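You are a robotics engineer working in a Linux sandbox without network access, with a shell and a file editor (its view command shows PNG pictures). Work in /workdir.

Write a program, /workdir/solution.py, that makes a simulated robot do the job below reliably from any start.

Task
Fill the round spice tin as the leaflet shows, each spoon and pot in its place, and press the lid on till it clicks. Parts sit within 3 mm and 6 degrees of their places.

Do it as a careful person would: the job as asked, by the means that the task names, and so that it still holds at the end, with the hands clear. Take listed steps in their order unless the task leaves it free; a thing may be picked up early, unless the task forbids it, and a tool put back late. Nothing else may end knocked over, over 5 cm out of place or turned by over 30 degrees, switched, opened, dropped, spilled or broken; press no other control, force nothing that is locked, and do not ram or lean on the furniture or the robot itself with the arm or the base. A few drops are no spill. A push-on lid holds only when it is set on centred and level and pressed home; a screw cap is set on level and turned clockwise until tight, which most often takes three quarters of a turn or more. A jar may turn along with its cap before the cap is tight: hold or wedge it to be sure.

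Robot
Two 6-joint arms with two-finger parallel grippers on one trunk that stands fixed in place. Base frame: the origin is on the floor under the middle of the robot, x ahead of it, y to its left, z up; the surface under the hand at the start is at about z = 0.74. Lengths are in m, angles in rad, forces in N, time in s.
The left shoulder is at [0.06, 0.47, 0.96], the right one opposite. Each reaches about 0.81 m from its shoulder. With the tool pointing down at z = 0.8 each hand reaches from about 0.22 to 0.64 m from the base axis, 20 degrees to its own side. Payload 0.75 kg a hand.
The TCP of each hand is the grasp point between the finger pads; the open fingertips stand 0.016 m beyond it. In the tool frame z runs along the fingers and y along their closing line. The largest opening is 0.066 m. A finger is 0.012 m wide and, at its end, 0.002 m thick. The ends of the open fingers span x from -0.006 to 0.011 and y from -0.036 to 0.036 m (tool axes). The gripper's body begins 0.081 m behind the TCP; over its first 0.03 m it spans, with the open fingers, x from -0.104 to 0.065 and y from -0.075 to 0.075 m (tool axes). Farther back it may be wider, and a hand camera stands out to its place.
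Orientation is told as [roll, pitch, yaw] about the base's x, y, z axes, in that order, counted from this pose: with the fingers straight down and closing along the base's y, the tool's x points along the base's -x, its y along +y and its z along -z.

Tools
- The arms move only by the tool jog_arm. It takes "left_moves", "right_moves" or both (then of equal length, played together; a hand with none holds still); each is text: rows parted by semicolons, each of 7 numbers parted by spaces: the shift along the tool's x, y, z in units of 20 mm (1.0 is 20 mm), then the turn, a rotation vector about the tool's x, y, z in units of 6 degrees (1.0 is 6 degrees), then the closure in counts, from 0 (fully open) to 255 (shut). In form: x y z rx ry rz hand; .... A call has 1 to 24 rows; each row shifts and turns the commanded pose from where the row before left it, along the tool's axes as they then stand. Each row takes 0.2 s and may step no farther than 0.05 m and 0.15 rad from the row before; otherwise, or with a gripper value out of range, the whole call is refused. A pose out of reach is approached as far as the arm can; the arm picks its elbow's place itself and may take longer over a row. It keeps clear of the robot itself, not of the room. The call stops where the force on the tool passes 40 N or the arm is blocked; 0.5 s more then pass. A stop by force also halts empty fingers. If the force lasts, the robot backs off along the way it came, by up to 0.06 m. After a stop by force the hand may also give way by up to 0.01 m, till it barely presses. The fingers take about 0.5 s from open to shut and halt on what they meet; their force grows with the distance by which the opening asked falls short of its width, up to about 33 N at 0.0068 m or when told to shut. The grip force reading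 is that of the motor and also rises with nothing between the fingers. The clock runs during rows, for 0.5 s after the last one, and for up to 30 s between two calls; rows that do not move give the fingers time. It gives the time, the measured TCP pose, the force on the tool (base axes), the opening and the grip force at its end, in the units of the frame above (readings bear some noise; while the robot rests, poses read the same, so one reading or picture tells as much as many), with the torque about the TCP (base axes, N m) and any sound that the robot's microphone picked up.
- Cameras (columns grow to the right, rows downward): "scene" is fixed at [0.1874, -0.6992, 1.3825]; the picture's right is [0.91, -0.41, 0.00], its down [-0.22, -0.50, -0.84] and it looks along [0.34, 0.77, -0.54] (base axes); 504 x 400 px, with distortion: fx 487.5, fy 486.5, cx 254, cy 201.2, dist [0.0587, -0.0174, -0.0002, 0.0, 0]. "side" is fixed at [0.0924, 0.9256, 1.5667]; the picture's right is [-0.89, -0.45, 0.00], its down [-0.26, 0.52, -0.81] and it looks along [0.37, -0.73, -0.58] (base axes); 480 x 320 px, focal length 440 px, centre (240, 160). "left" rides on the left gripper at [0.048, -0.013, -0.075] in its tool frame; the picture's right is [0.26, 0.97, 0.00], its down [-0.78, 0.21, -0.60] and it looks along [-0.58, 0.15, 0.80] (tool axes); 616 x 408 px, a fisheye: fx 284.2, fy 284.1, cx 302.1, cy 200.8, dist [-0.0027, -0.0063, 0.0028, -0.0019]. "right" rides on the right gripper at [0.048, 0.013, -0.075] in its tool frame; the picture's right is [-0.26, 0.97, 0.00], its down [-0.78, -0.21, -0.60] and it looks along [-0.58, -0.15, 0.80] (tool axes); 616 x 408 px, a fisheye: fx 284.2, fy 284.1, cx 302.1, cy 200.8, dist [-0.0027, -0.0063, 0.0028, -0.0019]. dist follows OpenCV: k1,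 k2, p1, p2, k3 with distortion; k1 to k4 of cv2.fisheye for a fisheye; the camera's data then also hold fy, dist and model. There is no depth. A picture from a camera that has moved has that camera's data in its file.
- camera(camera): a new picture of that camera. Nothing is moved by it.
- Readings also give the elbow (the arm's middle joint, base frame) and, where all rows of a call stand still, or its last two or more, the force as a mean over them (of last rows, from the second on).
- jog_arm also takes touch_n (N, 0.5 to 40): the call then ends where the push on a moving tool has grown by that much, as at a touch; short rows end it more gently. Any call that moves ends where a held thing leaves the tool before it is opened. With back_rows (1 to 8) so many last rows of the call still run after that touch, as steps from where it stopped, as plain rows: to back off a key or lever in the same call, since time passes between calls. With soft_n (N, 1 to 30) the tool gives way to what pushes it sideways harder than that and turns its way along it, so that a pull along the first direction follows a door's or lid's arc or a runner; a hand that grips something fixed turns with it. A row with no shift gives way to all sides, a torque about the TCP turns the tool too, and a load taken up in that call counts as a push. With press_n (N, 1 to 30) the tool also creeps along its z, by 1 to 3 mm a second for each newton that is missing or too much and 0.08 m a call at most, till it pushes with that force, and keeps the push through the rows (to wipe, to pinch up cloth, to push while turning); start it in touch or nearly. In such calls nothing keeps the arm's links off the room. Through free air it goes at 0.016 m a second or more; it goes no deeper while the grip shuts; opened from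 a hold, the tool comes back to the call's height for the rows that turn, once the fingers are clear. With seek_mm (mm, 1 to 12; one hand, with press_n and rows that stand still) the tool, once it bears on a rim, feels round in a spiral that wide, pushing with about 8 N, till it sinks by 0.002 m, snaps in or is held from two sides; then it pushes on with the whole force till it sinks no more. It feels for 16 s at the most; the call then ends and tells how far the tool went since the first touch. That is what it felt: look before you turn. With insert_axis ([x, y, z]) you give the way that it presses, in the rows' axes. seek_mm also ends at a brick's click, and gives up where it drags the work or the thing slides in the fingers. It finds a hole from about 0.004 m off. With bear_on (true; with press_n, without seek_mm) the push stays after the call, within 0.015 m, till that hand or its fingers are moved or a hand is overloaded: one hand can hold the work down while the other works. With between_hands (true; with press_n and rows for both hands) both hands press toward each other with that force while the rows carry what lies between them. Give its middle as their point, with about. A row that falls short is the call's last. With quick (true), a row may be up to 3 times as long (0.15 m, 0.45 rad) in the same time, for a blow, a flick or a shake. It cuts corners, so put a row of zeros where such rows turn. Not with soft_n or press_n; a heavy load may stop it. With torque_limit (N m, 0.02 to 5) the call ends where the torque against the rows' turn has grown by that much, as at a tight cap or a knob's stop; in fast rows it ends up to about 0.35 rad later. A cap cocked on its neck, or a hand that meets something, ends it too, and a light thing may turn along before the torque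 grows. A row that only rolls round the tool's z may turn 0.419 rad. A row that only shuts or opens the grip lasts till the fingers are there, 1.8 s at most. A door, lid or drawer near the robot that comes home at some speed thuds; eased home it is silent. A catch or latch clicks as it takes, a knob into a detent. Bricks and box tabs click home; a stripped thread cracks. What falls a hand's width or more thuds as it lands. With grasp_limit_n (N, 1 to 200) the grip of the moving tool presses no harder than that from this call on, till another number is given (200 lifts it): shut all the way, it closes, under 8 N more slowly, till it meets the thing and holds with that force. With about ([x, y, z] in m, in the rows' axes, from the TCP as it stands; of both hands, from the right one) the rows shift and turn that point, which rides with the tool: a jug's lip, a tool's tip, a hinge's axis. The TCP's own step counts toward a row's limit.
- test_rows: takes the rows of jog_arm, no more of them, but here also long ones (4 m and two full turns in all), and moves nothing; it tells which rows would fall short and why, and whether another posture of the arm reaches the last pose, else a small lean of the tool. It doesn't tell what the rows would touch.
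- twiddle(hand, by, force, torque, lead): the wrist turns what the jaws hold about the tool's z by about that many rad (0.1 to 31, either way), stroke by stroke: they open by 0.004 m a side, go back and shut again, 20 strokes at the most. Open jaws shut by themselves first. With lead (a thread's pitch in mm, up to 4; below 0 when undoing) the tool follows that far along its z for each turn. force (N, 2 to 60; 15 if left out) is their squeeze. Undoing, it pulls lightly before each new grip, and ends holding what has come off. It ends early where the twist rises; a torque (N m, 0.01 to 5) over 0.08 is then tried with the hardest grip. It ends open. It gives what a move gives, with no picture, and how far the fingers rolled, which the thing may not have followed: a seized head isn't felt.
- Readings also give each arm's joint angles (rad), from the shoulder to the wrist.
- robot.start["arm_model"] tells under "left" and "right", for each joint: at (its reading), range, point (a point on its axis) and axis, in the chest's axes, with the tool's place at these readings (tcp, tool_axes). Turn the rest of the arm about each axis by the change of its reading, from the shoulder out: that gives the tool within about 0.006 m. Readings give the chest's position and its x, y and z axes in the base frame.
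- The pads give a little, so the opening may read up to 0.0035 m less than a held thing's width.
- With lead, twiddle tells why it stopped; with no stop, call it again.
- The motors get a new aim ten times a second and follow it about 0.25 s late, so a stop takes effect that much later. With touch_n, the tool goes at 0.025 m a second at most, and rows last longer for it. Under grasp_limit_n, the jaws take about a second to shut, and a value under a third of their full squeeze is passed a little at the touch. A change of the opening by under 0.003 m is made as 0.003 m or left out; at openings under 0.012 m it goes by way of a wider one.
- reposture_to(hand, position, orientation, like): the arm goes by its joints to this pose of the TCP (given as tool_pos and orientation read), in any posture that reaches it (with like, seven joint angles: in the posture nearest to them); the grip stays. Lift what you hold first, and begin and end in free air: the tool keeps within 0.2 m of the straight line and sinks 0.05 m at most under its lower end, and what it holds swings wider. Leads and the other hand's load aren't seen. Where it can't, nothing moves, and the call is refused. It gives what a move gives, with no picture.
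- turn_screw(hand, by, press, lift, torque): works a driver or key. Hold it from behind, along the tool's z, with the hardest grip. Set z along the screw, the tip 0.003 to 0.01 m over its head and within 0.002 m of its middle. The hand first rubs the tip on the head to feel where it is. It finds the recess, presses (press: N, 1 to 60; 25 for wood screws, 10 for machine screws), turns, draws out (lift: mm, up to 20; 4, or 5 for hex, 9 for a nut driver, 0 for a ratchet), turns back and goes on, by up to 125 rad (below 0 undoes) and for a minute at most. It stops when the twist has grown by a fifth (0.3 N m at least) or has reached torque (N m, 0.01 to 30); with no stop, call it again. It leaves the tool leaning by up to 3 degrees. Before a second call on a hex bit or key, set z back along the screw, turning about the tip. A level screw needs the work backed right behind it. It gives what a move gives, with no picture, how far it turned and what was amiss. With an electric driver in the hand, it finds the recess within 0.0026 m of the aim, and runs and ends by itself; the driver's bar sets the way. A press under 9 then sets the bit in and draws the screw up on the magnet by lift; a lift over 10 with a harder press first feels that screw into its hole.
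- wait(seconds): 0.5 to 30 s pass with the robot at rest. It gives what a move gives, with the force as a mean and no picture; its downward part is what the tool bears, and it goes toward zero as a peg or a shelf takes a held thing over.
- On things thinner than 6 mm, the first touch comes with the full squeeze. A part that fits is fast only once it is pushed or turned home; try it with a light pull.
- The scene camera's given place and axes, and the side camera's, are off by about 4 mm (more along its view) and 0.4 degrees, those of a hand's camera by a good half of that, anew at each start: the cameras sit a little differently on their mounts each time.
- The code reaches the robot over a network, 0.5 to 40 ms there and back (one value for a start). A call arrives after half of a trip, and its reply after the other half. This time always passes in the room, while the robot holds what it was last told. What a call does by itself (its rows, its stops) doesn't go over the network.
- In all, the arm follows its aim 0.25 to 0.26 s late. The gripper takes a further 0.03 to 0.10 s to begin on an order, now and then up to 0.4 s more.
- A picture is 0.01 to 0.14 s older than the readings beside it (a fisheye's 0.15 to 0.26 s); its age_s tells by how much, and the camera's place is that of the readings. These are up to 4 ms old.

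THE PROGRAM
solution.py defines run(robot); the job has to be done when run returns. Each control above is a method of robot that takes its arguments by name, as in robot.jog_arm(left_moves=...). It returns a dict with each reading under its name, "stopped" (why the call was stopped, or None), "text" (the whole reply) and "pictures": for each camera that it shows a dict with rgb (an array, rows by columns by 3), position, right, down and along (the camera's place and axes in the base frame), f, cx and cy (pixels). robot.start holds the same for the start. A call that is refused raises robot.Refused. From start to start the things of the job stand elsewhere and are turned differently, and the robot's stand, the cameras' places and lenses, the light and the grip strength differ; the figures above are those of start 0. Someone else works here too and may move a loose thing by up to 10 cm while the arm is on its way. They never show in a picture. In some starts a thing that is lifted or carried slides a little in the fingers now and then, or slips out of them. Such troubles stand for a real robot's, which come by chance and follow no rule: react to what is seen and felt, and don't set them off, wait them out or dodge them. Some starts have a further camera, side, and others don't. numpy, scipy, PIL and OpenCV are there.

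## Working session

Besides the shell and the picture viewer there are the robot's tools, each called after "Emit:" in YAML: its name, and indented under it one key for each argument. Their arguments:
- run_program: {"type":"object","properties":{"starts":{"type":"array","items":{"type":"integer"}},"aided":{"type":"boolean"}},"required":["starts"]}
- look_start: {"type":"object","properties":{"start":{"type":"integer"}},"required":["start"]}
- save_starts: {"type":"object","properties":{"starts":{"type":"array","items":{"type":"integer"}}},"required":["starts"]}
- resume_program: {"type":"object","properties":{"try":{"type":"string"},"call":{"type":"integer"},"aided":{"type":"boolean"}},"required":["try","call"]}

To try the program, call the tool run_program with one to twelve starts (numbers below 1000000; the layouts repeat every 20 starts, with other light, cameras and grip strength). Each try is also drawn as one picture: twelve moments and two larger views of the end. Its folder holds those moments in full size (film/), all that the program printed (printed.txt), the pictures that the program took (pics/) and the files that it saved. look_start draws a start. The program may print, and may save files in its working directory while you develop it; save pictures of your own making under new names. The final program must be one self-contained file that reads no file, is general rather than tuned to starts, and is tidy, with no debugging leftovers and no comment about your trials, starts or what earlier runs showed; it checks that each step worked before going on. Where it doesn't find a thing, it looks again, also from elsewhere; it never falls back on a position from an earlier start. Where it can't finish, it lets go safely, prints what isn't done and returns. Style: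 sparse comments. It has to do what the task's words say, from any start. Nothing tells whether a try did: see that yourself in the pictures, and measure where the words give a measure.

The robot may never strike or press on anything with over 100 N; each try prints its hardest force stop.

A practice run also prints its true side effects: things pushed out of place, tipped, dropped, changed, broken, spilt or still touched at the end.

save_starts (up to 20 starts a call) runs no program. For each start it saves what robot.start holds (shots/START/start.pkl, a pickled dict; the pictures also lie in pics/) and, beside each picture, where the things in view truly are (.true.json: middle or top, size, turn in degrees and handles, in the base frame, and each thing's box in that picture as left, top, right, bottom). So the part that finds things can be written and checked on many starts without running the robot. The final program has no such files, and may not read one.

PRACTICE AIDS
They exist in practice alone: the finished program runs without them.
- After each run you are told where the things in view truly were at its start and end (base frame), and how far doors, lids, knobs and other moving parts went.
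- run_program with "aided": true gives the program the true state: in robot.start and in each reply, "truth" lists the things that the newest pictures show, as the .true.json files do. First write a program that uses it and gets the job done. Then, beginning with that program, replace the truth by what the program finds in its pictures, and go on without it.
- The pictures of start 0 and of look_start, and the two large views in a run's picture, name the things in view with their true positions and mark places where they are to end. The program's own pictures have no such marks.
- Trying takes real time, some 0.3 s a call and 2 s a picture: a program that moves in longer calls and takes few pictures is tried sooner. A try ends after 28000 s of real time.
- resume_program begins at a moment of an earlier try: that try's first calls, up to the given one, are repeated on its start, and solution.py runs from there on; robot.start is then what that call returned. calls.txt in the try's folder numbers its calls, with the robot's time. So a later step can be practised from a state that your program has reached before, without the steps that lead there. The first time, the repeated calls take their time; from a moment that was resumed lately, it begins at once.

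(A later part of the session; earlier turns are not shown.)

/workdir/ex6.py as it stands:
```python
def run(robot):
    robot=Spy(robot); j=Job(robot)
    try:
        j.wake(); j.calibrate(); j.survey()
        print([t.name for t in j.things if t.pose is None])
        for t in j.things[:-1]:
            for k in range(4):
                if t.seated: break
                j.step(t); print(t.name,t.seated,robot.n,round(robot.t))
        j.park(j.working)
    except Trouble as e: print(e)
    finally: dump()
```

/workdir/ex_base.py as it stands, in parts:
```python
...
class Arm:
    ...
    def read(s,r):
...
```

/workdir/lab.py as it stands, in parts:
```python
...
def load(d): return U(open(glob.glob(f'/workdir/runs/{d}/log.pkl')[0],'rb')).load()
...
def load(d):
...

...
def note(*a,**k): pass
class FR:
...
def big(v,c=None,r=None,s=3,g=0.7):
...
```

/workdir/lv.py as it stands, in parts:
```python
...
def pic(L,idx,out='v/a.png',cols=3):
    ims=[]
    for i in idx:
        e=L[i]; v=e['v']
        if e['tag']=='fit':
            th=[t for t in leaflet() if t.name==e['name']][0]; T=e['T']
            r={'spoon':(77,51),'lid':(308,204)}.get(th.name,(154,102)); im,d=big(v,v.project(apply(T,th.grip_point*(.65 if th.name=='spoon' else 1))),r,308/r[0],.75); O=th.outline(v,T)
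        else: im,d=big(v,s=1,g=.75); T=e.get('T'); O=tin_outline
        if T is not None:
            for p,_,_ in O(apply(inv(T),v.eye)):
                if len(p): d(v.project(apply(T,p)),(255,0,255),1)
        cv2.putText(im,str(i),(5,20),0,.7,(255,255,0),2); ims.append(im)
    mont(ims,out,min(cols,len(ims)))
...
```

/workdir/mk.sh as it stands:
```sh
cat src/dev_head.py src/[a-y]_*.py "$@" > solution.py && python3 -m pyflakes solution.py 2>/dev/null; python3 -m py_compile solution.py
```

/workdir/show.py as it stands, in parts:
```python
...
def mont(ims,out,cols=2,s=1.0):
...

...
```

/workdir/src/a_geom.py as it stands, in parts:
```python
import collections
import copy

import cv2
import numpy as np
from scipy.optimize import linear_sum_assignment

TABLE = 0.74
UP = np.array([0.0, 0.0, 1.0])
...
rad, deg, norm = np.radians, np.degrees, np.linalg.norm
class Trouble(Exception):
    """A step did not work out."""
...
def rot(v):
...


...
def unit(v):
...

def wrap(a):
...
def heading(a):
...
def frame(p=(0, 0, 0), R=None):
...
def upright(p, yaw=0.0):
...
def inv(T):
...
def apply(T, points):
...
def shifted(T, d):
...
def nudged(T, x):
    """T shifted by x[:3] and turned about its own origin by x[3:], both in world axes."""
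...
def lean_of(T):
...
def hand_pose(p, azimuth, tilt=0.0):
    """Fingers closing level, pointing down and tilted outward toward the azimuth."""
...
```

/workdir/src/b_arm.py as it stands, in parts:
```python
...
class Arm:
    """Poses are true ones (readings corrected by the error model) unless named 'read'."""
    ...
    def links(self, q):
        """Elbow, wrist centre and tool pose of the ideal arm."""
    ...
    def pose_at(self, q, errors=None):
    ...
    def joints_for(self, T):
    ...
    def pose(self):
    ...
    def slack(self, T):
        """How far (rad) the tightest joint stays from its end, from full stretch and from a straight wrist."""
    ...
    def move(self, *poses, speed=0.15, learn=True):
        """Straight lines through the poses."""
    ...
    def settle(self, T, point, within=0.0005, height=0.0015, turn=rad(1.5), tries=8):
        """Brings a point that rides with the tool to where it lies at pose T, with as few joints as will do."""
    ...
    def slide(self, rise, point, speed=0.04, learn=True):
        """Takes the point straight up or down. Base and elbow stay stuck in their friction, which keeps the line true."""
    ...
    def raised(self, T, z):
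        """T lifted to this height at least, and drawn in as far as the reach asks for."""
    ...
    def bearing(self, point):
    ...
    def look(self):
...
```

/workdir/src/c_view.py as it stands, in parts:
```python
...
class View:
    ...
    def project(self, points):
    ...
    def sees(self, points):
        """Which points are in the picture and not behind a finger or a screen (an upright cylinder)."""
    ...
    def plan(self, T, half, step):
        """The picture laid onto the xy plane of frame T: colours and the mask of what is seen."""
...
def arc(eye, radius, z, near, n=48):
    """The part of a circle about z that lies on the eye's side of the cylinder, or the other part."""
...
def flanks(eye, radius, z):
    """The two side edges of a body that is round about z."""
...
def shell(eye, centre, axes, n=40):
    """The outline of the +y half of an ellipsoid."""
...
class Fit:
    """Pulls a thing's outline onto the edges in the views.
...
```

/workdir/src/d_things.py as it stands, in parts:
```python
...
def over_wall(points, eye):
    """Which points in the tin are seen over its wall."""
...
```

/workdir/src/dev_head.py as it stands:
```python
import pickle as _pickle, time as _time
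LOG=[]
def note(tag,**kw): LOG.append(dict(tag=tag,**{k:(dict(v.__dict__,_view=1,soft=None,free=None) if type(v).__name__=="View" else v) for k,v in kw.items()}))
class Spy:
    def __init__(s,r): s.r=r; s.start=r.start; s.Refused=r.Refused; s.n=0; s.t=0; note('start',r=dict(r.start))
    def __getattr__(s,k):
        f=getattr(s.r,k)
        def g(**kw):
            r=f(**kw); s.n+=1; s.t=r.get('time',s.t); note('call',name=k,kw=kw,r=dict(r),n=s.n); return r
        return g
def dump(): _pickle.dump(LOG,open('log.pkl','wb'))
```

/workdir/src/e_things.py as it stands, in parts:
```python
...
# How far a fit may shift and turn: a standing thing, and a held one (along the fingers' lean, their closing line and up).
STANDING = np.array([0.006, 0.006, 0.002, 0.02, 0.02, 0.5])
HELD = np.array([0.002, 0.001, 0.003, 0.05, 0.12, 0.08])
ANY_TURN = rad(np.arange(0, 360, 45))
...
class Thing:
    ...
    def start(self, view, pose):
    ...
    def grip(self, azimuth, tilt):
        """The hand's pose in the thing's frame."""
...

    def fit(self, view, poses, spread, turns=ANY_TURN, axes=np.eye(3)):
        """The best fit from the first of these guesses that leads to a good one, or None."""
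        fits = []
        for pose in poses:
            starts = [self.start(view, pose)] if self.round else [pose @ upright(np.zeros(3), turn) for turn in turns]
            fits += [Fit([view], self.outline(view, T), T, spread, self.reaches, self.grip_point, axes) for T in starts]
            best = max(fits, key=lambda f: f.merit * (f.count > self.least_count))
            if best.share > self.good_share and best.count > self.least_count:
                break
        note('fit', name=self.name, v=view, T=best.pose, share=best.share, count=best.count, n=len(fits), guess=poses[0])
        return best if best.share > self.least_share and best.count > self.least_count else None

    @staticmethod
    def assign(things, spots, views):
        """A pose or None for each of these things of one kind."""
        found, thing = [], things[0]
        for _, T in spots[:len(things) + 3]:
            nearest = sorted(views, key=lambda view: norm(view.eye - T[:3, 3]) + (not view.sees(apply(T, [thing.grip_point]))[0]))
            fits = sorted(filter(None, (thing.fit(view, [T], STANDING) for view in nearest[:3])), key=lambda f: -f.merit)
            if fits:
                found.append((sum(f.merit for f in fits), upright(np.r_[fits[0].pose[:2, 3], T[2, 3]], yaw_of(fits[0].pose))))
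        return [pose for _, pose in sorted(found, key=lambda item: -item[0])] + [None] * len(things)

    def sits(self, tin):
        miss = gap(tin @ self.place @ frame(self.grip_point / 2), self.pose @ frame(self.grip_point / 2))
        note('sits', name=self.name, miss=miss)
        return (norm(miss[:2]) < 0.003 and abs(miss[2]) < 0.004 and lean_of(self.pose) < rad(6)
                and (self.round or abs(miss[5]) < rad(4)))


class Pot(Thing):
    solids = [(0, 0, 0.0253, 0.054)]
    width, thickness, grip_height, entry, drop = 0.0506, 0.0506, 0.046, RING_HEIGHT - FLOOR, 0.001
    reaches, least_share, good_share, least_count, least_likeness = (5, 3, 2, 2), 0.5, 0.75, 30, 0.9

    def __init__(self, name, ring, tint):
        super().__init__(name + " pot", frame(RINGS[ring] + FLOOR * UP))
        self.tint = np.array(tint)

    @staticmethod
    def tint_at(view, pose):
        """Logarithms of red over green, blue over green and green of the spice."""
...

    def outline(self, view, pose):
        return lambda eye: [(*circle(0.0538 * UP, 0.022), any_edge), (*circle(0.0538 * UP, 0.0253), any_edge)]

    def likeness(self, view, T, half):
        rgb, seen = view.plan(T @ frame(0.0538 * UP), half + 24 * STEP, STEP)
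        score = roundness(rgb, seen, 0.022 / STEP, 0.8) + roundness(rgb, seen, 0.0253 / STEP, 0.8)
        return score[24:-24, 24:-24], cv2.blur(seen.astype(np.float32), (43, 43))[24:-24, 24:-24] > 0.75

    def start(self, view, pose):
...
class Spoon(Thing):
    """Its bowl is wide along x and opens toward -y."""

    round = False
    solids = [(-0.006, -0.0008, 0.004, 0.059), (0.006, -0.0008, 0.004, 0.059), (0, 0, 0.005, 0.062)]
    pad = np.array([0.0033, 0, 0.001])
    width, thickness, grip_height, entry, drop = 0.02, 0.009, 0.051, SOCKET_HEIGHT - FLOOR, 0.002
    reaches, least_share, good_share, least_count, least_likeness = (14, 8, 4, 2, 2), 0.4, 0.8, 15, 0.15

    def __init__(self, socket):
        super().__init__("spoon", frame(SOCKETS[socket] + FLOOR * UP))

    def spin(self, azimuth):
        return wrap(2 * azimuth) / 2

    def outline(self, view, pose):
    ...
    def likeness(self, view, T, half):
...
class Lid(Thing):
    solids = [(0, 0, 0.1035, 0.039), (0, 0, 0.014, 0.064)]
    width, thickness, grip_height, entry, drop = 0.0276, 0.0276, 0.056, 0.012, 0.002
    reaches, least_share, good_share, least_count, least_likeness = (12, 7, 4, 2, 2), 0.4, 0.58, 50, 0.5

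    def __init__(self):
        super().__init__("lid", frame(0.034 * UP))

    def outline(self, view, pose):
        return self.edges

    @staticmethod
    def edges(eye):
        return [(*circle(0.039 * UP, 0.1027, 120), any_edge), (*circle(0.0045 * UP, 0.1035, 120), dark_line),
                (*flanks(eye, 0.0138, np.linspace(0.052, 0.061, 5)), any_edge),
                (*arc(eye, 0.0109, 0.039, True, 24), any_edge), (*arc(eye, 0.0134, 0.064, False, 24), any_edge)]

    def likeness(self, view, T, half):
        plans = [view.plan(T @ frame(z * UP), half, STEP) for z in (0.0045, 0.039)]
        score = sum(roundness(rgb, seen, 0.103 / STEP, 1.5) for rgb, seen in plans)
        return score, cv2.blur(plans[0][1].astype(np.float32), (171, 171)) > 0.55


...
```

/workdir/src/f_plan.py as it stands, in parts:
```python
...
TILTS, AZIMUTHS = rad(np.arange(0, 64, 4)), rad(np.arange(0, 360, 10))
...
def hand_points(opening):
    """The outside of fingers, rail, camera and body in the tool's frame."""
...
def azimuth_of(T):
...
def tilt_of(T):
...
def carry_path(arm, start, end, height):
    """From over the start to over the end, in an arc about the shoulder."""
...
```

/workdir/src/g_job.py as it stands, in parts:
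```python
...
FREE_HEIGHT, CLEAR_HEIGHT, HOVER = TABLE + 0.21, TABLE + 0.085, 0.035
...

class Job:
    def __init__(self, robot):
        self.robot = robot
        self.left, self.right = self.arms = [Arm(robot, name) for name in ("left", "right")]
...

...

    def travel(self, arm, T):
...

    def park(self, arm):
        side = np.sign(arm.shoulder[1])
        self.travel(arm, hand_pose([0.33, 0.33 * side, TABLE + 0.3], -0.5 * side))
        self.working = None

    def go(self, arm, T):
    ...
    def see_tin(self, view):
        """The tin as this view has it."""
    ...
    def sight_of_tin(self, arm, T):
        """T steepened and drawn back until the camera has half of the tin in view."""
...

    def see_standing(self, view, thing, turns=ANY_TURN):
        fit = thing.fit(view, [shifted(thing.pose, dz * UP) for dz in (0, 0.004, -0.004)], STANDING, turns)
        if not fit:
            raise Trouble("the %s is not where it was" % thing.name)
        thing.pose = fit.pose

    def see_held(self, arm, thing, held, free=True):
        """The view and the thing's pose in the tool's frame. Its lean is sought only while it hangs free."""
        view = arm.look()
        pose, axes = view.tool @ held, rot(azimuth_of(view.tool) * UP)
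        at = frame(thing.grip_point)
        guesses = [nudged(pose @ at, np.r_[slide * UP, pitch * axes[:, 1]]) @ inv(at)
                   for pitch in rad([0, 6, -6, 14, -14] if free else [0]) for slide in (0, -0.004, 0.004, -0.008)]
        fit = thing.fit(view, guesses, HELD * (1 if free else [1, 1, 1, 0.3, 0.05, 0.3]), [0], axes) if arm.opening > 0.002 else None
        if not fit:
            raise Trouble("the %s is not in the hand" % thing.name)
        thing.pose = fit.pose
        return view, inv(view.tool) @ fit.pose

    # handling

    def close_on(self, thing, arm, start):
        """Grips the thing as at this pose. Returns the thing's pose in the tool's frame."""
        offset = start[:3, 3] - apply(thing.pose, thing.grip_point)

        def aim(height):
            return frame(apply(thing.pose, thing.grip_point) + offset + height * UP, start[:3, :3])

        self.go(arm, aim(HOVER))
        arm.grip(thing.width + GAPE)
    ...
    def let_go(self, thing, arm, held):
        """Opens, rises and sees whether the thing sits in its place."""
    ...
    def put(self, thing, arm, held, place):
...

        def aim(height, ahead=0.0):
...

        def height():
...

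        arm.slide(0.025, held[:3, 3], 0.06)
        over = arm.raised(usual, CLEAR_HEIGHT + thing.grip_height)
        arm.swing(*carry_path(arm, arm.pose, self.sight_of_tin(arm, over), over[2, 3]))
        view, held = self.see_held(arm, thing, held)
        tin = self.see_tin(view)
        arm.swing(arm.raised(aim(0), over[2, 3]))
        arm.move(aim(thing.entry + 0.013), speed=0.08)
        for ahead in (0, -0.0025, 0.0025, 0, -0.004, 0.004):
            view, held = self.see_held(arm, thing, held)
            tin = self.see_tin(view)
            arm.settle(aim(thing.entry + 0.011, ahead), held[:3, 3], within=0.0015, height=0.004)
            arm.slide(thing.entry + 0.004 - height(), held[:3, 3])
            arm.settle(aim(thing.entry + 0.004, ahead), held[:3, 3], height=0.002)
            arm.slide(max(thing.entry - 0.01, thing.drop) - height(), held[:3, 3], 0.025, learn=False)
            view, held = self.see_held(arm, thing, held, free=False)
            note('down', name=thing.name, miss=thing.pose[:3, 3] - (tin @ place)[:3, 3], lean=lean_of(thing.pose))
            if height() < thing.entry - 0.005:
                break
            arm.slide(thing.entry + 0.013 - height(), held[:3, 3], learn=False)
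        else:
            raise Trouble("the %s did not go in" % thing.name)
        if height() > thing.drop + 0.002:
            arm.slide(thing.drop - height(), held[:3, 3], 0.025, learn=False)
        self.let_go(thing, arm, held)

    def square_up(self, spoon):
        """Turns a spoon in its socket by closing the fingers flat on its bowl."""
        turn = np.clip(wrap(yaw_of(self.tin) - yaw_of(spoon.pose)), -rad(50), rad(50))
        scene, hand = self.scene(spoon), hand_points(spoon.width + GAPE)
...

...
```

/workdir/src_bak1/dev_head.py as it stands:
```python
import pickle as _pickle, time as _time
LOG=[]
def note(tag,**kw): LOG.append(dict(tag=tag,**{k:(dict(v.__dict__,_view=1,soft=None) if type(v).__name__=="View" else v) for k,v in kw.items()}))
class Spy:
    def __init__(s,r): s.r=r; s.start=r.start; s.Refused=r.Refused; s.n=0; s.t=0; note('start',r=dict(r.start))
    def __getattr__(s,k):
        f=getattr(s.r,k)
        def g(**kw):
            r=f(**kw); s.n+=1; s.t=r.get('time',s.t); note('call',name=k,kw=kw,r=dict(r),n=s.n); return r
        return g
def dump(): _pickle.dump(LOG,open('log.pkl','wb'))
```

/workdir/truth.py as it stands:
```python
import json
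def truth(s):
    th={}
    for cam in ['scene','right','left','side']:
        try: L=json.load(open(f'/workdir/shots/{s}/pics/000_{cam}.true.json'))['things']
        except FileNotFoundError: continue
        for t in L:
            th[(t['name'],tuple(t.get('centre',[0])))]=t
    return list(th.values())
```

Emit:
run_program:
  starts: [0,3]
  aided: true

```text
start 0: the program ran to its end; ended at 220 s after 139 calls; force stops 0; side effects: none; picture: runs/014_start0/film.png
truly, at the start (base frame, m): spice tin middle [0.422, -0.116, 0.762], turned -85.0 degrees; salt pot middle [0.403, 0.117, 0.767], turned 82.0 degrees; chilli pot middle [0.502, 0.047, 0.767], turned 90.0 degrees; turmeric pot middle [0.304, 0.123, 0.767], turned 108.0 degrees; cardamom pot middle [0.294, 0.043, 0.767], turned 87.0 degrees; cumin pot middle [0.556, 0.143, 0.767], turned 91.0 degrees; pepper pot middle [0.403, 0.04, 0.767], turned 110.0 degrees; coriander pot middle [0.486, 0.147, 0.767], turned 85.0 degrees; spice spoon middle [0.65, 0.121, 0.779], turned -86.0 degrees; spice spoon middle [0.655, 0.051, 0.779], turned -86.0 degrees; spice tin lid middle [0.668, -0.134, 0.772], turned 91.0 degrees; mister pump middle [0.409, 0.215, 0.817], turned -90.0 degrees; mister cap middle [0.33, 0.225, 0.765], turned 90.0 degrees; spray button middle [0.33, 0.288, 0.756], turned -90.0 degrees; mister bottle middle [0.39, 0.362, 0.81], turned -90.0 degrees; mister collar middle [0.41, 0.28, 0.76], turned 90.0 degrees
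truly, at the end (base frame, m): spice tin middle [0.421, -0.113, 0.762], turned -87.0 degrees; salt pot middle [0.403, 0.117, 0.767], turned 82.0 degrees; chilli pot middle [0.502, 0.047, 0.767], turned 90.0 degrees; turmeric pot middle [0.304, 0.123, 0.767], turned 108.0 degrees; cardamom pot middle [0.294, 0.043, 0.767], turned 87.0 degrees; cumin pot middle [0.556, 0.143, 0.767], turned 91.0 degrees; pepper pot middle [0.403, 0.04, 0.767], turned 110.0 degrees; coriander pot middle [0.486, 0.147, 0.767], turned 85.0 degrees; spice spoon middle [0.65, 0.124, 0.779], turned -85.0 degrees; spice spoon middle [0.381, -0.153, 0.757], turned -117.0 degrees; spice tin lid middle [0.668, -0.134, 0.772], turned 91.0 degrees; kulfi cone middle [0.426, -0.319, 0.764], turned -90.0 degrees; cone lid middle [0.317, -0.33, 0.75], turned 90.0 degrees; cone rest middle [0.425, -0.355, 0.746], turned -90.0 degrees; kulfi cone middle [0.426, -0.391, 0.764], turned -90.0 degrees; kulfi cone middle [0.568, -0.319, 0.764], turned -90.0 degrees
[]
the spoon is not where it was

start 3: the program ran to its end; ended at 289 s after 190 calls; force stops 0; side effects: sx spoon0 is still touched; picture: runs/014_start3/film.png
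truly, at the start (base frame, m): spice tin middle [0.411, -0.119, 0.762], turned -78.0 degrees; salt pot middle [0.396, 0.145, 0.767], turned 105.0 degrees; chilli pot middle [0.534, 0.048, 0.767], turned 80.0 degrees; turmeric pot middle [0.301, 0.126, 0.767], turned 86.0 degrees; cardamom pot middle [0.328, 0.047, 0.767], turned 91.0 degrees; cumin pot middle [0.558, 0.143, 0.767], turned 80.0 degrees; pepper pot middle [0.447, 0.046, 0.767], turned 100.0 degrees; coriander pot middle [0.479, 0.141, 0.767], turned 80.0 degrees; spice spoon middle [0.661, 0.125, 0.779], turned -86.0 degrees; spice spoon middle [0.666, 0.055, 0.779], turned -86.0 degrees; spice tin lid middle [0.649, -0.115, 0.772], turned 90.0 degrees; mister pump middle [0.409, 0.215, 0.817], turned -90.0 degrees; mister cap middle [0.33, 0.225, 0.765], turned 90.0 degrees; kulfi cone middle [0.426, -0.319, 0.764], turned -90.0 degrees; spray button middle [0.33, 0.288, 0.756], turned -90.0 degrees; cone lid middle [0.317, -0.33, 0.75], turned 90.0 degrees
truly, at the end (base frame, m): spice tin middle [0.41, -0.119, 0.762], turned -79.0 degrees; salt pot middle [0.396, 0.145, 0.767], turned 105.0 degrees; chilli pot middle [0.534, 0.048, 0.767], turned 80.0 degrees; turmeric pot middle [0.301, 0.126, 0.767], turned 86.0 degrees; cardamom pot middle [0.328, 0.047, 0.767], turned 91.0 degrees; cumin pot middle [0.558, 0.143, 0.767], turned 80.0 degrees; pepper pot middle [0.447, 0.046, 0.767], turned 100.0 degrees; coriander pot middle [0.479, 0.141, 0.767], turned 80.0 degrees; spice spoon middle [0.326, -0.12, 0.796], turned -76.0 degrees; spice spoon middle [0.387, -0.192, 0.775], turned -78.0 degrees; spice tin lid middle [0.649, -0.115, 0.772], turned 90.0 degrees; cone lid middle [0.317,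 -0.33, 0.75], turned 90.0 degrees; kulfi cone middle [0.426, -0.319, 0.764], turned -90.0 degrees; cone rest middle [0.425, -0.355, 0.746], turned -90.0 degrees; kulfi cone middle [0.426, -0.391, 0.764], turned -90.0 degrees; cone lid middle [0.317, -0.404, 0.75], turned 90.0 degrees
[]
spoon False 135 214
spoon True 156 243
the spoon is not in the hand
```

```bash
cd /workdir; python3 lv.py 014_start0 t 156; python3 lv.py 014_start3 t 159
```

```text
157 # 104 PLAN spoon left merit -6.1 tilt 52 az -34 -> -76
164 # 110 fit spoon 0.78/50 n24 [658.1  55.2 748.5] yaw -84 lean 0.4 d [-2.6  0.2  0.5] | err [3.  4.4 0.5] yaw -86 tilt 0
170 # 115 fit spoon 0.75/44 n24 [656.4  55.7 748.3] yaw -81 lean 0.2 d [-1.6  0.5 -0.2] | err [1.4 4.8 0.3] yaw -86 tilt 0
172 # 116 gripped 0.0051
173 # 116 MSG turn 10 merit -3.7 az -76
178 # 120 fit spoon 0.71/39 n20 [366.8 -79.1 825.2] yaw -78 lean 10.2 d [ 4.4 -2.4 -1.4] | err [6.1 2.5 0.7] yaw -71 tilt 9
179 # 120 tin 0.74/208 [ 428.8 -113.6  739.5] yaw -85 lean 0.2 | err [ 6.7  2.4 -0.5] yaw -85 tilt 0
184 # 124 fit spoon 0.65/31 n20 [ 394.3 -180.4  779. ] yaw -75 lean 5.0 d [-1.7  4.4  4.1] | err [4.7 3.  4.9] yaw -68 tilt 3
185 # 124 tin 0.68/80 [ 428.9 -113.9  740.1] yaw -86 lean 0.5 | err [6.8 2.2 0.1] yaw -85 tilt 0
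196 # 134 fit spoon 0.62/16 n4 [ 394.9 -186.1  754.4] yaw -76 lean 1.1 d [-0.2 -0.3  0. ] | err [4.7 3.5 4.4] yaw -69 tilt 12
197 # 134 down [-0.1 -1.6 11. ] lean 1.1
203 # 139 fit spoon 0.02/1 n3 [ 394.  -184.9  742.3] yaw -79 lean 0.0 d [-2.2  1.5 -0.7] | err [ 13.  -31.9  16.3] yaw -117 tilt 107
164 # 110 fit spoon 0.71/42 n24 [659.4  59.2 747.8] yaw -84 lean 0.3 d [-2.7 -0.3 -0.2] | err [-6.4  4.3 -0.2] yaw -86 tilt 0
168 # 113 fit spoon 0.68/43 n24 [658.5  60.5 747.5] yaw -85 lean 0.4 d [-0.9  1.3 -0.4] | err [-7.3  5.6 -0.5] yaw -86 tilt 0
172 # 116 gripped 0.0059
173 # 116 MSG turn 0 merit -2.4 az -78
178 # 120 fit spoon 0.62/32 n20 [359.7 -74.6 828.5] yaw -80 lean 20.6 d [2.3 2.1 4.8] | err [-7.   5.5  4.5] yaw -73 tilt 17
179 # 120 tin 0.75/220 [ 406.9 -116.2  740.1] yaw -78 lean 0.1 | err [-4.1  2.8  0.1] yaw -78 tilt 0
184 # 124 fit spoon 0.58/30 n20 [ 385.1 -194.   775.8] yaw -78 lean 2.9 d [ 1.4 -2.9 -1.4] | err [-5.9  4.2  1.8] yaw -71 tilt 4
185 # 124 tin 0.70/64 [ 406.1 -115.9  740.4] yaw -78 lean 0.5 | err [-5.1  3.2  0.4] yaw -78 tilt 0
192 # 130 fit spoon 0.47/16 n4 [ 380.6 -189.6  752. ] yaw -77 lean 1.2 d [ 0.4 -0.   0.9] | err [-6.   3.5  3. ] yaw -70 tilt 1
193 # 130 down [-1.4  0.8  8.3] lean 1.2
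199 # 135 fit spoon 0.67/38 n3 [ 380.4 -190.4  744. ] yaw -74 lean 0.5 d [-0.1 -0.   1. ] | err [-4.9  1.5 -0. ] yaw -72 tilt 2
200 # 135 tin 0.57/77 [ 404.4 -115.2  741.7] yaw -78 lean 0.1 | err [-5.6  3.8  1.7] yaw -79 tilt 0
201 # 135 SITS spoon [ 0.1 -0.8 -0.6] [ 0.1 -0.4  4.1]
202 # 135 PLAN square right merit -2.7 tilt 8 az 102 -> 102
209 # 141 fit spoon 0.54/22 n24 [ 382.2 -187.4  740.3] yaw -69 lean 0.4 d [ 1.9  3.  -3.7] | err [-3.9  4.5 -3.7] yaw -72 tilt 0
214 # 145 fit spoon 0.63/29 n24 [ 381.2 -187.9  741.8] yaw -68 lean 0.8 d [-1.1 -0.6  1.5] | err [-4.5  3.9 -2.2] yaw -72 tilt 0
222 # 152 gripped 0.0052
227 # 156 fit spoon 0.58/25 n3 [ 381.9 -191.3  746.8] yaw -78 lean 0.2 d [ 1.2 -3.3  3.8] | err [-5.2  0.6  2.8] yaw -78 tilt 0
228 # 156 tin 0.77/114 [ 405.7 -116.1  740.4] yaw -78 lean 0.1 | err [-4.3  2.8  0.4] yaw -79 tilt 0
229 # 156 SITS spoon [ 0.8 -0.9  3.5] [-0.1 -0.2  0.6]
230 # 156 PLAN spoon left merit -4.7 tilt 32 az -31 -> -78
237 # 162 fit spoon 0.68/39 n24 [651.4 134.4 748.2] yaw -87 lean 0.1 d [-4.3  5.3  0.2] | err [-6.6  4.5  0.2] yaw -88 tilt 0
245 # 169 fit spoon 0.67/41 n24 [650.4 134.3 747.9] yaw -86 lean 0.3 d [-1.  -0.1 -0.3] | err [-7.5  4.5 -0.1] yaw -88 tilt 0
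249 # 172 gripped 0.0044
250 # 172 MSG turn 0 merit -2.6 az -78
255 # 176 fit spoon 0.47/26 n20 [ 335.1 -128.9  819.9] yaw -74 lean 21.1 d [  8.1 -15.8  -5.7] | err [-2.7 -4.8 -8.1] yaw -74 tilt 9
256 # 176 tin 0.82/234 [ 406.2 -115.5  740.5] yaw -78 lean 0.1 | err [-3.8  3.5  0.5] yaw -79 tilt 0
261 # 180 fit spoon 0.47/28 n20 [ 332.3 -130.1  769.2] yaw -74 lean 13.9 d [ 3.6  1.  -6.9] | err [ -2.1  -3.1 -15.7] yaw -76 tilt 5
262 # 180 tin 0.76/179 [ 405.7 -115.4  740.4] yaw -78 lean 0.2 | err [-4.3  3.6  0.4] yaw -79 tilt 0
273 # 190 fit spoon 0.29/11 n4 [ 328.4 -129.3  751. ] yaw -74 lean 13.0 d [ 0.1 -0.5  1. ] | err [ -1.5  -3.6 -14.8] yaw -76 tilt 5
```

```bash
cd /workdir; cat > pv.py <<'E'
# pv.py run i j k: held-spoon overlays
from lab import *
ims=[]
for arg in sys.argv[1:]:
    if 'start' in arg: L=load(arg); continue
    e=L[int(arg)]; v=e['v']; sp=Spoon(1); T=e['T']
    c=v.project(apply(T,[0,0,.028])); im,dd=big(v,c,(70,110),2.5,.65); cv2.putText(im,arg,(5,20),0,.7,(255,255,0),2); ims.append(im)
    for p,_,_ in sp.outline(v,T)(apply(inv(T),v.eye)):
        if len(p): p=apply(T,p); dd(v.project(p[v.sees(p)]),(255,0,255),1.2)
mont(ims,'v/a.png',4)
E
python3 pv.py 014_start0 178 184 196 014_start3 178 184 192 255 261
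```

```text
(no output)
```

View /workdir/v/a.png

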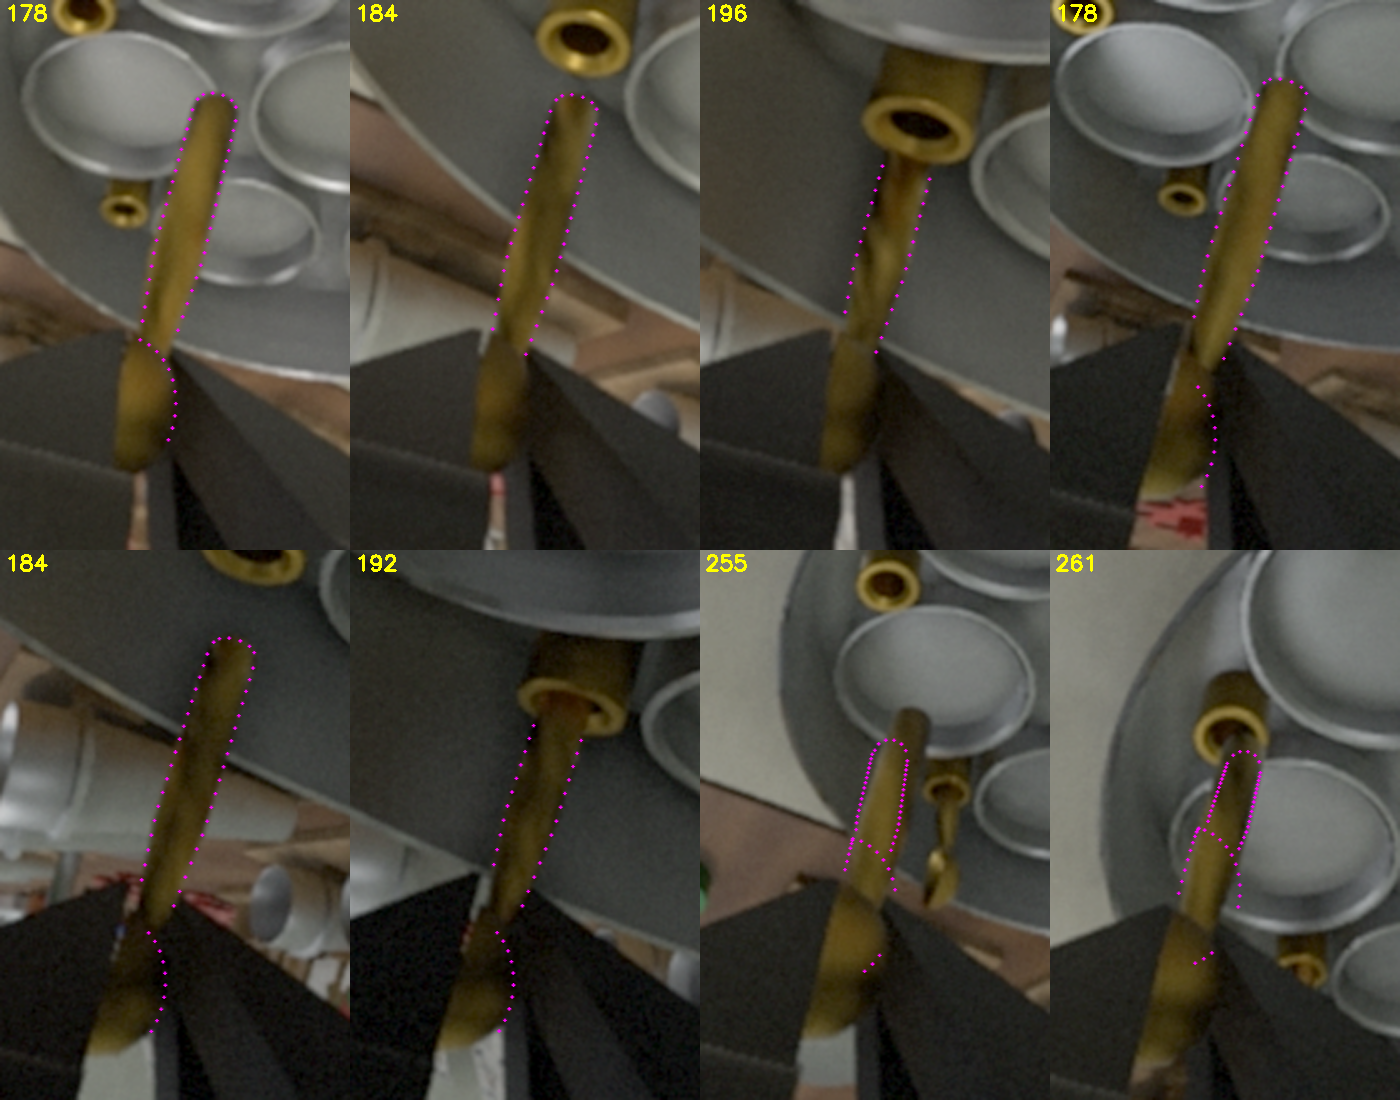

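```bash
cd /workdir; python3 - <<'E'
def sub(f,a,b):
    s=open(f).read(); assert s.count(a)==1,(f,a,s.count(a)); open(f,'w').write(s.replace(a,b))
def between(f,a,b,new):
    s=open(f).read(); i=s.index(a); j=s.index(b,i) if b else len(s); open(f,'w').write(s[:i]+new+s[j:])
sub('src/a_geom.py','import copy\n','import copy\nimport itertools\n')
sub('src/a_geom.py','import linear_sum_assignment\n','import linear_sum_assignment\nfrom scipy.spatial.distance import cdist\n')
between('src/e_things.py','    def fit(self, view, poses','    @staticmethod\n    def assign','''    def best(self, fits, **kw):
        best = max(fits, key=lambda f: f.merit * (f.count > self.least_count))
        note('fit', name=self.name, T=best.pose, share=best.share, count=best.count, n=len(fits), **kw)
        return best if best.share > self.least_share and best.count > self.least_count else None

    def fit(self, view, pose, turns=ANY_TURN):
        """The thing standing near this pose, or None."""
        starts = [self.start(view, pose)] if self.round else [pose @ upright(np.zeros(3), turn) for turn in turns]
        return self.best([Fit([view], self.outline(T), T, STANDING, self.reaches, self.grip_point) for T in starts], v=view, guess=pose)

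    def fit_held(self, views, pose, free):
        """The thing in the fingers of the first view, or None; it may have slid and swung."""
        axes, at = rot(azimuth_of(views[0].tool) * UP), frame(self.grip_point)
        starts = [self.start(views[0], nudged(pose @ at, np.r_[slide * UP, swing * axes[:, 1]]) @ inv(at))
                  for swing in rad([0, 8, -8, 16, -16]) for slide in (0, -0.005, 0.005)]
        return self.best([Fit(views, self.outline(T), T, HELD, self.reaches, self.grip_point, axes) for T in starts], v=views[0], guess=pose)

''')
sub('src/e_things.py','thing.fit(view, [T], STANDING)','thing.fit(view, T)')
sub('src/e_things.py','STANDING = np.array([0.006, 0.006, 0.002,','STANDING = np.array([0.006, 0.006, 0.0012,')
sub('src/e_things.py','''    def outline(self, view, pose):
        return lambda''','''    def outline(self, pose):
        return lambda''')
sub('src/e_things.py','''    def outline(self, view, pose):
        return self.edges''','''    def outline(self, pose):
        return self.edges''')
between('src/e_things.py','''    def outline(self, view, pose):
        centre''','    def likeness(self, view, T, half):\n        rgb, seen = view.plan(T @ frame(self.grip_point)','''    @staticmethod
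    def stem(eye, low, high):
        z = np.arange(max(low, 0.002), high, 0.002)
        parts = [flanks(eye, np.interp(z, [0.027, 0.039], [0.0033, 0.00225]), z)] + [arc(eye, 0.003, 0, True, 16)] * int(low <= 0)
        return [np.vstack(part) for part in zip(*parts)]

    def outline(self, pose):
        centre, axes = np.array([0, -0.0033, 0.051]), np.array([0.00965, 0.0077, 0.00965])

        def edges(eye):
            points, along = self.stem(eye, TABLE + 0.026 - pose[2, 3] if lean_of(pose) < 0.5 else 0, 0.039)
            e, d = (eye - centre) / axes, unit((points - eye) / axes)
            clear = norm(e - (d @ e)[:, None] * d, axis=1) > 1.1
            return [(*shell(eye, centre, axes), leaves_brass), (points[clear], along[clear], leaves_brass)]
        return edges

    def fit_held(self, views, pose, free):
        """By the stem alone, since the fingers hide the bowl; its end counts only while it hangs free."""
        axes, at = rot(azimuth_of(views[0].tool) * UP), frame(self.grip_point)
        low, spread = (0, HELD) if free else (0.016, HELD * [1, 1, 0.1, 1, 1, 1])
        starts = [nudged(pose @ at, np.r_[slide * UP, swing * axes[:, 1]]) @ inv(at)
                  for swing in rad([0, 8, -8, 16, -16]) for slide in ([0, -0.005] if free else [0])]
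        return self.best([Fit(views, lambda eye: [(*self.stem(eye, low, 0.037), leaves_brass)], T, spread, self.reaches, self.grip_point, axes)
                          for T in starts], v=views[0], w=views[-1], guess=pose, low=low)

''')
s=open('src/e_things.py').read()
s=s.replace('reaches, least_share, good_share, least_count','reaches, least_share, least_count').replace('0.5, 0.75, 30','0.5, 30').replace('0.4, 0.8, 15','0.4, 15').replace('0.4, 0.58, 50','0.4, 50')
open('src/e_things.py','w').write(s)
open('src/f_plan.py','a').write('''

def arm_points(arm, q):
    elbow, wrist, _ = arm.links(q)
    return np.vstack([apply(arm.pose_at(q), hand_points(arm.opening)), np.linspace(elbow, wrist, 8)])


def best_watch(arm, other, tin, point):
    """A pose that shows a point in the tin across the other hand's line of sight, or None."""
    busy, options = arm_points(other, other.q), []
    for way, aside, reach in itertools.product(AZIMUTHS, rad([0, -30, 30, -60, 60]), (0.13, 0.16, 0.19)):
        eye = point + 0.21 * UP - reach * heading(way)
        T = hand_pose(np.zeros(3), way + aside, np.arctan2(reach * np.cos(aside), 0.21) - rad(15))
        T = shifted(T, eye - (T @ arm.mount)[:3, 3])
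        across = abs(np.sin(way - azimuth_of(other.pose)))
        if (across > 0.5 and arm.slack(T) > 0.03 and norm(T[:2, 3]) > 0.27 and abs(wrap(way + aside - arm.bearing(eye))) < rad(110)
                and over_wall(apply(inv(tin), [point]), apply(inv(tin), eye))[0] and cdist(np.linspace(point, eye, 20), busy).min() > 0.018):
            options.append((across - 2 * reach - 0.1 * abs(aside), T))
    for _, T in sorted(options, key=lambda option: -option[0]):
        if all(cdist(arm_points(arm, q), busy).min() > 0.07 for q in np.linspace(arm.joints_for(T), arm.q, 6)):
            return T
    return None
''')
between('src/g_job.py','    def see_standing(','    # handling','''    def see_standing(self, view, thing, turns=ANY_TURN):
        fit = thing.fit(view, thing.pose, turns)
        if not fit:
            raise Trouble("the %s is not where it was" % thing.name)
        thing.pose = fit.pose

    def see_held(self, arms, thing, held, free=True):
        """The tin's pose, and the thing's in the frame of the first arm's tool. A second arm watches."""
        views = [arm.look() for arm in arms]
        thing.pose = views[0].tool @ held
        tins = [self.see_tin(view) for view in views]
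        for view, tin in zip(views, tins):
            view.tool = tins[0] @ inv(tin) @ view.tool
        fit = arms[0].opening > 0.002 and thing.fit_held(views, thing.pose, free)
        if not fit:
            raise Trouble("the %s is not in the hand" % thing.name)
        thing.pose = fit.pose
        return tins[0], inv(views[0].tool) @ fit.pose

    def watcher(self, arm, point):
        """Brings the other hand's camera to bear on the point, if it can. Returns the arms that see it."""
        other = self.left if arm is self.right else self.right
        T = best_watch(other, arm, self.tin, point)
        if T is None:
            return [arm]
        other.swing(T)
        return [arm, other]

''')
between('src/g_job.py','        arm.slide(0.025, held','    def square_up','''        arm.slide(0.025, held[:3, 3], 0.06)
        over = arm.raised(usual, CLEAR_HEIGHT + thing.grip_height)
        arm.swing(*carry_path(arm, arm.pose, self.sight_of_tin(arm, over), over[2, 3]))
        tin, held = self.see_held([arm], thing, held)
        arm.swing(arm.raised(aim(0), over[2, 3]))
        arm.move(aim(thing.entry + 0.02, 0.003), speed=0.08)
        eyes = [arm] if thing.round else self.watcher(arm, apply(tin @ place, thing.entry * UP))
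        for ahead in (0, 0, -0.002, 0.002, -0.0035, 0.0035):
            tin, held = self.see_held(eyes, thing, held)
            arm.settle(aim(thing.entry + 0.018, ahead), held[:3, 3], within=0.0015, height=0.004)
            arm.slide(thing.entry + 0.005 - height(), held[:3, 3])
            arm.settle(aim(thing.entry + 0.005, ahead), held[:3, 3], height=0.002)
            arm.slide(max(thing.entry - 0.01, thing.drop) - height(), held[:3, 3], 0.025, learn=False)
            tin, held = self.see_held(eyes, thing, held, free=False)
            mouth = apply(inv(tin @ place) @ thing.pose, (thing.entry - height()) * UP)
            note('down', name=thing.name, miss=np.r_[mouth[:2], height()], lean=lean_of(thing.pose))
            if height() < thing.entry - 0.005 and norm(mouth[:2]) < 0.0035:
                break
            arm.slide(thing.entry + 0.02 - height(), held[:3, 3], learn=False)
        else:
            raise Trouble("the %s did not go in" % thing.name)
        if height() > thing.drop + 0.002:
            arm.slide(thing.drop - height(), held[:3, 3], 0.025, learn=False)
        for other in eyes[1:]:
            other.swing(parking(other))
        self.let_go(thing, arm, held)

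''')
between('src/g_job.py','    def park(','    def go(','''    def park(self, arm):
        self.travel(arm, parking(arm))
        self.working = None

''')
sub('src/g_job.py','''

class Job:''','''

def parking(arm):
    side = np.sign(arm.shoulder[1])
    return hand_pose([0.33, 0.33 * side, TABLE + 0.3], -0.5 * side)


class Job:''')
sub('lv.py','th.outline(v,T)','th.outline(T)')
E
cat > pv.py <<'E'
# pv.py run i j k: held-spoon overlays
from lab import *
ims=[]
for arg in sys.argv[1:]:
    if 'start' in arg: L=load(arg); continue
    e=L[int(arg)]; sp=Spoon(1); T=e['T']
    for v in [e['v']]+([e['w']] if 'w' in e and e['w'].q is not e['v'].q and (e['w'].q!=e['v'].q).any() else []):
        near=norm(v.eye-T[:3,3])<.17; c=v.project(apply(T,[0,0,.024])); im,dd=big(v,c,(60,100) if near else (30,50),2.4 if near else 4.8,.65); cv2.putText(im,arg,(5,20),0,.7,(255,255,0),2); ims.append(im)
        eye=apply(inv(T),v.eye)
        for p,*_ in ([sp.stem(eye,e['low'],.037)] if 'low' in e else sp.outline(T)(eye)):
            if len(p): p=apply(T,p); dd(v.project(p[v.sees(p)]),(255,0,255),1.2)
mont(ims,'v/a.png',min(5,len(ims)))
E
cat > an38.py <<'E'
from lab import *
from truth import truth
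import time
for s in (0,3,5,9,12):
    st=pickle.load(open(f'shots/{s}/start.pkl','rb')); l,r=[Arm(FR(st),h) for h in('left','right')]
    t=[t for t in truth(s) if t['name']=='spice tin'][0]; tin=upright([*t['centre'][:2],TABLE],rad(t['yaw']))
    r.q=r.joints_for(parking(r)); l.opening=.006
    for k,tilt in ((1,52),(0,34)):
        sp=Spoon(k); l.q=l.joints_for(shifted(tin@sp.place@sp.grip(0,rad(tilt)),.039*UP)); p=apply(tin@sp.place,sp.entry*UP); t0=time.time()
        T=best_watch(r,l,tin,p); print(s,k,'park gap %.3f'%cdist(arm_points(r,r.q),arm_points(l,l.q)).min(),None if T is None else (T[:3,3],round(deg(azimuth_of(T))),round(deg(tilt_of(T))),(T@r.mount)[:3,3]-p),round(time.time()-t0,2))
E
sh mk.sh ex6.py; python3 an38.py
```

```text
0 1 park gap 0.128 (array([ 0.31, -0.27,  0.93]), 40, 27, array([-0.15, -0.12,  0.21])) 0.26
0 0 park gap 0.145 None 0.27
3 1 park gap 0.118 (array([ 0.32, -0.29,  0.93]), 50, 27, array([-0.12, -0.15,  0.21])) 0.25
3 0 park gap 0.131 None 0.28
5 1 park gap 0.127 (array([ 0.23, -0.33,  0.9 ]), -30, 9, array([-0.16, -0.09,  0.21])) 0.26
5 0 park gap 0.149 None 0.25
9 1 park gap 0.135 (array([ 0.31, -0.26,  0.93]), 40, 27, array([-0.15, -0.12,  0.21])) 0.26
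9 0 park gap 0.154 None 0.28
12 1 park gap 0.114 (array([ 0.27, -0.35,  0.9 ]), -20, 9, array([-0.15, -0.12,  0.21])) 0.3
12 0 park gap 0.136 None 0.3
```

```bash
cd /workdir; cat > an39.py <<'E'
from lab import *
from truth import truth
s=0
st=pickle.load(open(f'shots/{s}/start.pkl','rb')); l,r=[Arm(FR(st),h) for h in('left','right')]; print(r.limits,r.upper,r.fore,r.wrist)
t=[t for t in truth(s) if t['name']=='spice tin'][0]; tin=upright([*t['centre'][:2],TABLE],rad(t['yaw']))
r.q=r.joints_for(parking(r)); l.opening=.006
for k,tilt in ((0,34),(1,52)):
    sp=Spoon(k); l.q=l.joints_for(shifted(tin@sp.place@sp.grip(0,rad(tilt)),.039*UP)); point=apply(tin@sp.place,sp.entry*UP); busy=arm_points(l,l.q); print(point)
    for way in rad([-20,0,20,40,60,120,140,160,180]):
      for reach,rise in ((.16,.21),(.2,.25)):
        out=[]
        for aside in rad([0,-40,40,-80,80]):
            eye=point+rise*UP-reach*heading(way); T=hand_pose(np.zeros(3),way+aside,np.arctan2(reach*np.cos(aside),rise)-rad(15)); T=shifted(T,eye-(T@r.mount)[:3,3])
            out.append('%4d %2d %3d %3d|'%(r.slack(T)*100,norm(T[:2,3])*100,cdist(arm_points(r,r.joints_for(T)),busy).min()*1e3,min(cdist(arm_points(r,q),busy).min() for q in np.linspace(r.joints_for(T),r.q,6))*1e3))
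        print('%4d'%deg(way),reach,int(over_wall(apply(inv(tin),[point]),apply(inv(tin),eye))[0]),'%3d'%(cdist(np.linspace(point,eye,20),busy).min()*1e3),*out)
E
python3 an39.py
```

```text
[[-3.05 -1.82  0.03 -3.05 -1.83 -3.05]
 [ 3.05  1.22  3.11  3.05  2.2   3.05]] 0.30585097678444645 0.2999861496802811 0.19971594828656022
[ 0.34 -0.12  0.76]
 -20 0.16 1  18   47 27   7   3|   48 25   7   6|   43 26   4   3|   -3 20  25   2|   36 22   5   4|
 -20 0.2 1  18   44 23  41   6|   45 21  51   6|   43 22  30   1|  -15 16  74   5|   34 18  17   5|
   0 0.16 1  29   42 29   6   3|   51 28  22  10|   36 25   1   1|   36 24  47  11|   45 22   2   2|
   0 0.2 1  31   50 25  43  18|   54 25  65  30|   42 22  42  20|   30 21  89  32|   45 18  51  11|
  20 0.16 1  29   32 31  18  12|   44 32  21   8|   32 26   7   7|   38 29  42  24|   51 24   8   6|
  20 0.2 1  30   40 28  66  41|   52 31  57  46|   37 24  44  35|   45 28  83  59|   54 22  63  22|
  40 0.16 1  29   25 34  36  23|   37 37   6   6|   33 29  10  10|   42 35  37  37|   47 28  20   6|
  40 0.2 1  30   32 33  67  55|   44 36  58  58|   38 28  43  43|   49 35  82  80|   53 27  61  42|
  59 0.16 1  27   26 37  28  28|   32 41  21  21|   37 32  12  12|   46 41  48  48|   43 33  18  18|
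  59 0.2 1  29   32 37  65  65|   38 42  64  64|   44 33  49  49|   52 42  89  89|   49 34  59  58|
 119 0.16 1  27   44 44  37  37|   43 48  21  21|   46 43  10  10|   36 52  43  43|    6 46  32  32|
 119 0.2 1  29   41 47  71  71|   41 52  64  64|   43 46  52  52|   33 55  84  84|   -5 50  74  74|
 140 0.16 1  28   35 45  37  37|   34 49   6   6|   35 45  11  11|   25 53  37  37|   -2 49  21  21|
 140 0.2 1  29   29 48  68  68|   29 52  57  57|   29 49  43  43|   18 57  82  81|    6 53  62  62|
 160 0.16 1  29   24 45  20  20|   24 48  19  13|    7 46   8   8|   11 53  39  39|   33 50  16  16|
 160 0.2 1  30   11 49  64  59|   12 52  57  55|    2 50  44  44| -105 57 158 144|   33 54  59  59|
 180 0.16 1  30   11 44  10  10|   11 46  13  12|  -17 47  13   6|  -84 51 118 118|   31 51  23  23|
 180 0.2 1  30 -189 48 155 144| -169 50 153 144|  -38 50  98  98| -349 55 135 135|   19 54  64  64|
[ 0.39 -0.19  0.76]
 -20 0.16 1  15   47 34   3   3|   54 32  17   6|   38 32   2   2|   18 27  40  15|   43 28   7   3|
 -20 0.2 1  19   51 30  37  27|   52 28  54  35|   44 28  33  24|    3 23  82  39|   42 24  32   9|
   0 0.16 1  29   37 36  14  14|   47 36  20  19|   33 32  18  18|   37 31  52  38|   51 28  14  11|
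   0 0.2 1  31   45 32  61  49|   56 33  67  58|   39 29  54  47|   44 29  93  63|   51 25  58  28|
  20 0.16 1  29   28 38  40  33|   40 40  30  30|   31 33  29  29|   40 37  62  54|   48 31  30  13|
  20 0.2 1  31   36 36  79  68|   48 38  76  74|   37 31  62  62|   48 36 101  88|   54 29  68  50|
  40 0.16 1  28   24 41  52  49|   34 44  45  45|   34 36  33  33|   44 43  77  71|   44 36  39  34|
  40 0.2 1  29   31 40  88  85|   41 44  88  88|   41 36  76  76|   51 43 114 109|   51 35  76  69|
  59 0.16 1  27   29 44  61  61|   31 48  60  60|   40 40  37  37|   47 48  93  86|   40 41  48  48|
  59 0.2 1  28   36 45 101  99|   37 49 103 103|   48 41  92  92|   54 50 129 119|   48 42  87  86|
 119 0.16 1  27   42 51  62  62|   41 55  53  53|   44 50  46  46|   33 59  76  63|  -16 54  76  74|
 119 0.2 1  28   38 54 109 109|   37 59 105  97|   40 53  91  91|   29 62 116 101|   -9 57 115 114|
 140 0.16 1  28   32 51  53  53|   32 55  41  41|   20 52  31  31|   23 60  65  47|   17 56  65  65|
 140 0.2 1  28   25 55  95  90|   25 59  90  78|   15 56  76  76|   13 63 103  89|   24 60 100 100|
 160 0.16 1  29   22 51  38  38|   22 54  34  31|   -6 53  17  17|   10 59  57  42|   38 57  50  50|
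 160 0.2 1  30    5 55  85  80|    6 58  77  62|  -11 57  63  63| -144 63 168 128|   30 61  85  85|
 180 0.16 1  29   11 50  13  13|   12 52  21  11|   -2 53   6   6|  -47 57  90  90|   29 57  36  36|
 180 0.2 1  31 -211 54 165 128| -186 56 163 128|  -57 57 133 126| -332 61 145 128|   16 61  74  74|
```

```bash
cd /workdir; python3 - <<'E'
def sub(f,a,b):
    s=open(f).read(); assert s.count(a)==1,(f,a,s.count(a)); open(f,'w').write(s.replace(a,b))
sub('src/f_plan.py','''itertools.product(AZIMUTHS, rad([0, -30, 30, -60, 60]), (0.13, 0.16, 0.19)):
        eye = point + 0.21 * UP - reach * heading(way)
        T = hand_pose(np.zeros(3), way + aside, np.arctan2(reach * np.cos(aside), 0.21) - rad(15))''','''itertools.product(AZIMUTHS, rad([0, -40, 40, -80, 80]), (0.17, 0.2, 0.23)):
        eye = point + reach * (1.2 * UP - heading(way))
        T = hand_pose(np.zeros(3), way + aside, np.arctan2(np.cos(aside), 1.2) - rad(20))''')
sub('src/f_plan.py','norm(T[:2, 3]) > 0.27 and abs(wrap(way + aside - arm.bearing(eye))) < rad(110)','norm(T[:2, 3]) > 0.27 and abs(wrap(way + aside - arm.bearing(eye))) < rad(115)')
sub('src/f_plan.py','.min() > 0.07 for','.min() > 0.06 for')
sub('src/f_plan.py','across - 2 * reach','across - 4 * reach')
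E
sh mk.sh ex6.py; python3 an38.py
```

```text
0 1 park gap 0.128 (array([ 0.27, -0.24,  0.95]), 20, 20, array([-0.19, -0.07,  0.24])) 0.14
0 0 park gap 0.145 (array([ 0.2 , -0.19,  0.98]), 20, 20, array([-0.22, -0.08,  0.28])) 0.14
3 1 park gap 0.118 (array([ 0.27, -0.25,  0.95]), 20, 20, array([-0.19, -0.07,  0.24])) 0.14
3 0 park gap 0.131 (array([ 0.2 , -0.22,  0.98]), 30, 20, array([-0.2 , -0.11,  0.28])) 0.15
5 1 park gap 0.127 (array([ 0.23, -0.25,  0.95]), 20, 20, array([-0.19, -0.07,  0.24])) 0.16
5 0 park gap 0.149 (array([ 0.52, -0.16,  0.92]), 80, -12, array([ 0.19, -0.07,  0.24])) 0.13
9 1 park gap 0.135 (array([ 0.27, -0.23,  0.95]), 20, 20, array([-0.19, -0.07,  0.24])) 0.14
9 0 park gap 0.154 (array([ 0.21, -0.2 ,  0.98]), 30, 20, array([-0.2 , -0.12,  0.28])) 0.15
12 1 park gap 0.114 (array([ 0.25, -0.27,  0.95]), 30, 20, array([-0.17, -0.1 ,  0.24])) 0.16
12 0 park gap 0.136 (array([ 0.18, -0.22,  0.98]), 30, 20, array([-0.2 , -0.12,  0.28])) 0.15
```

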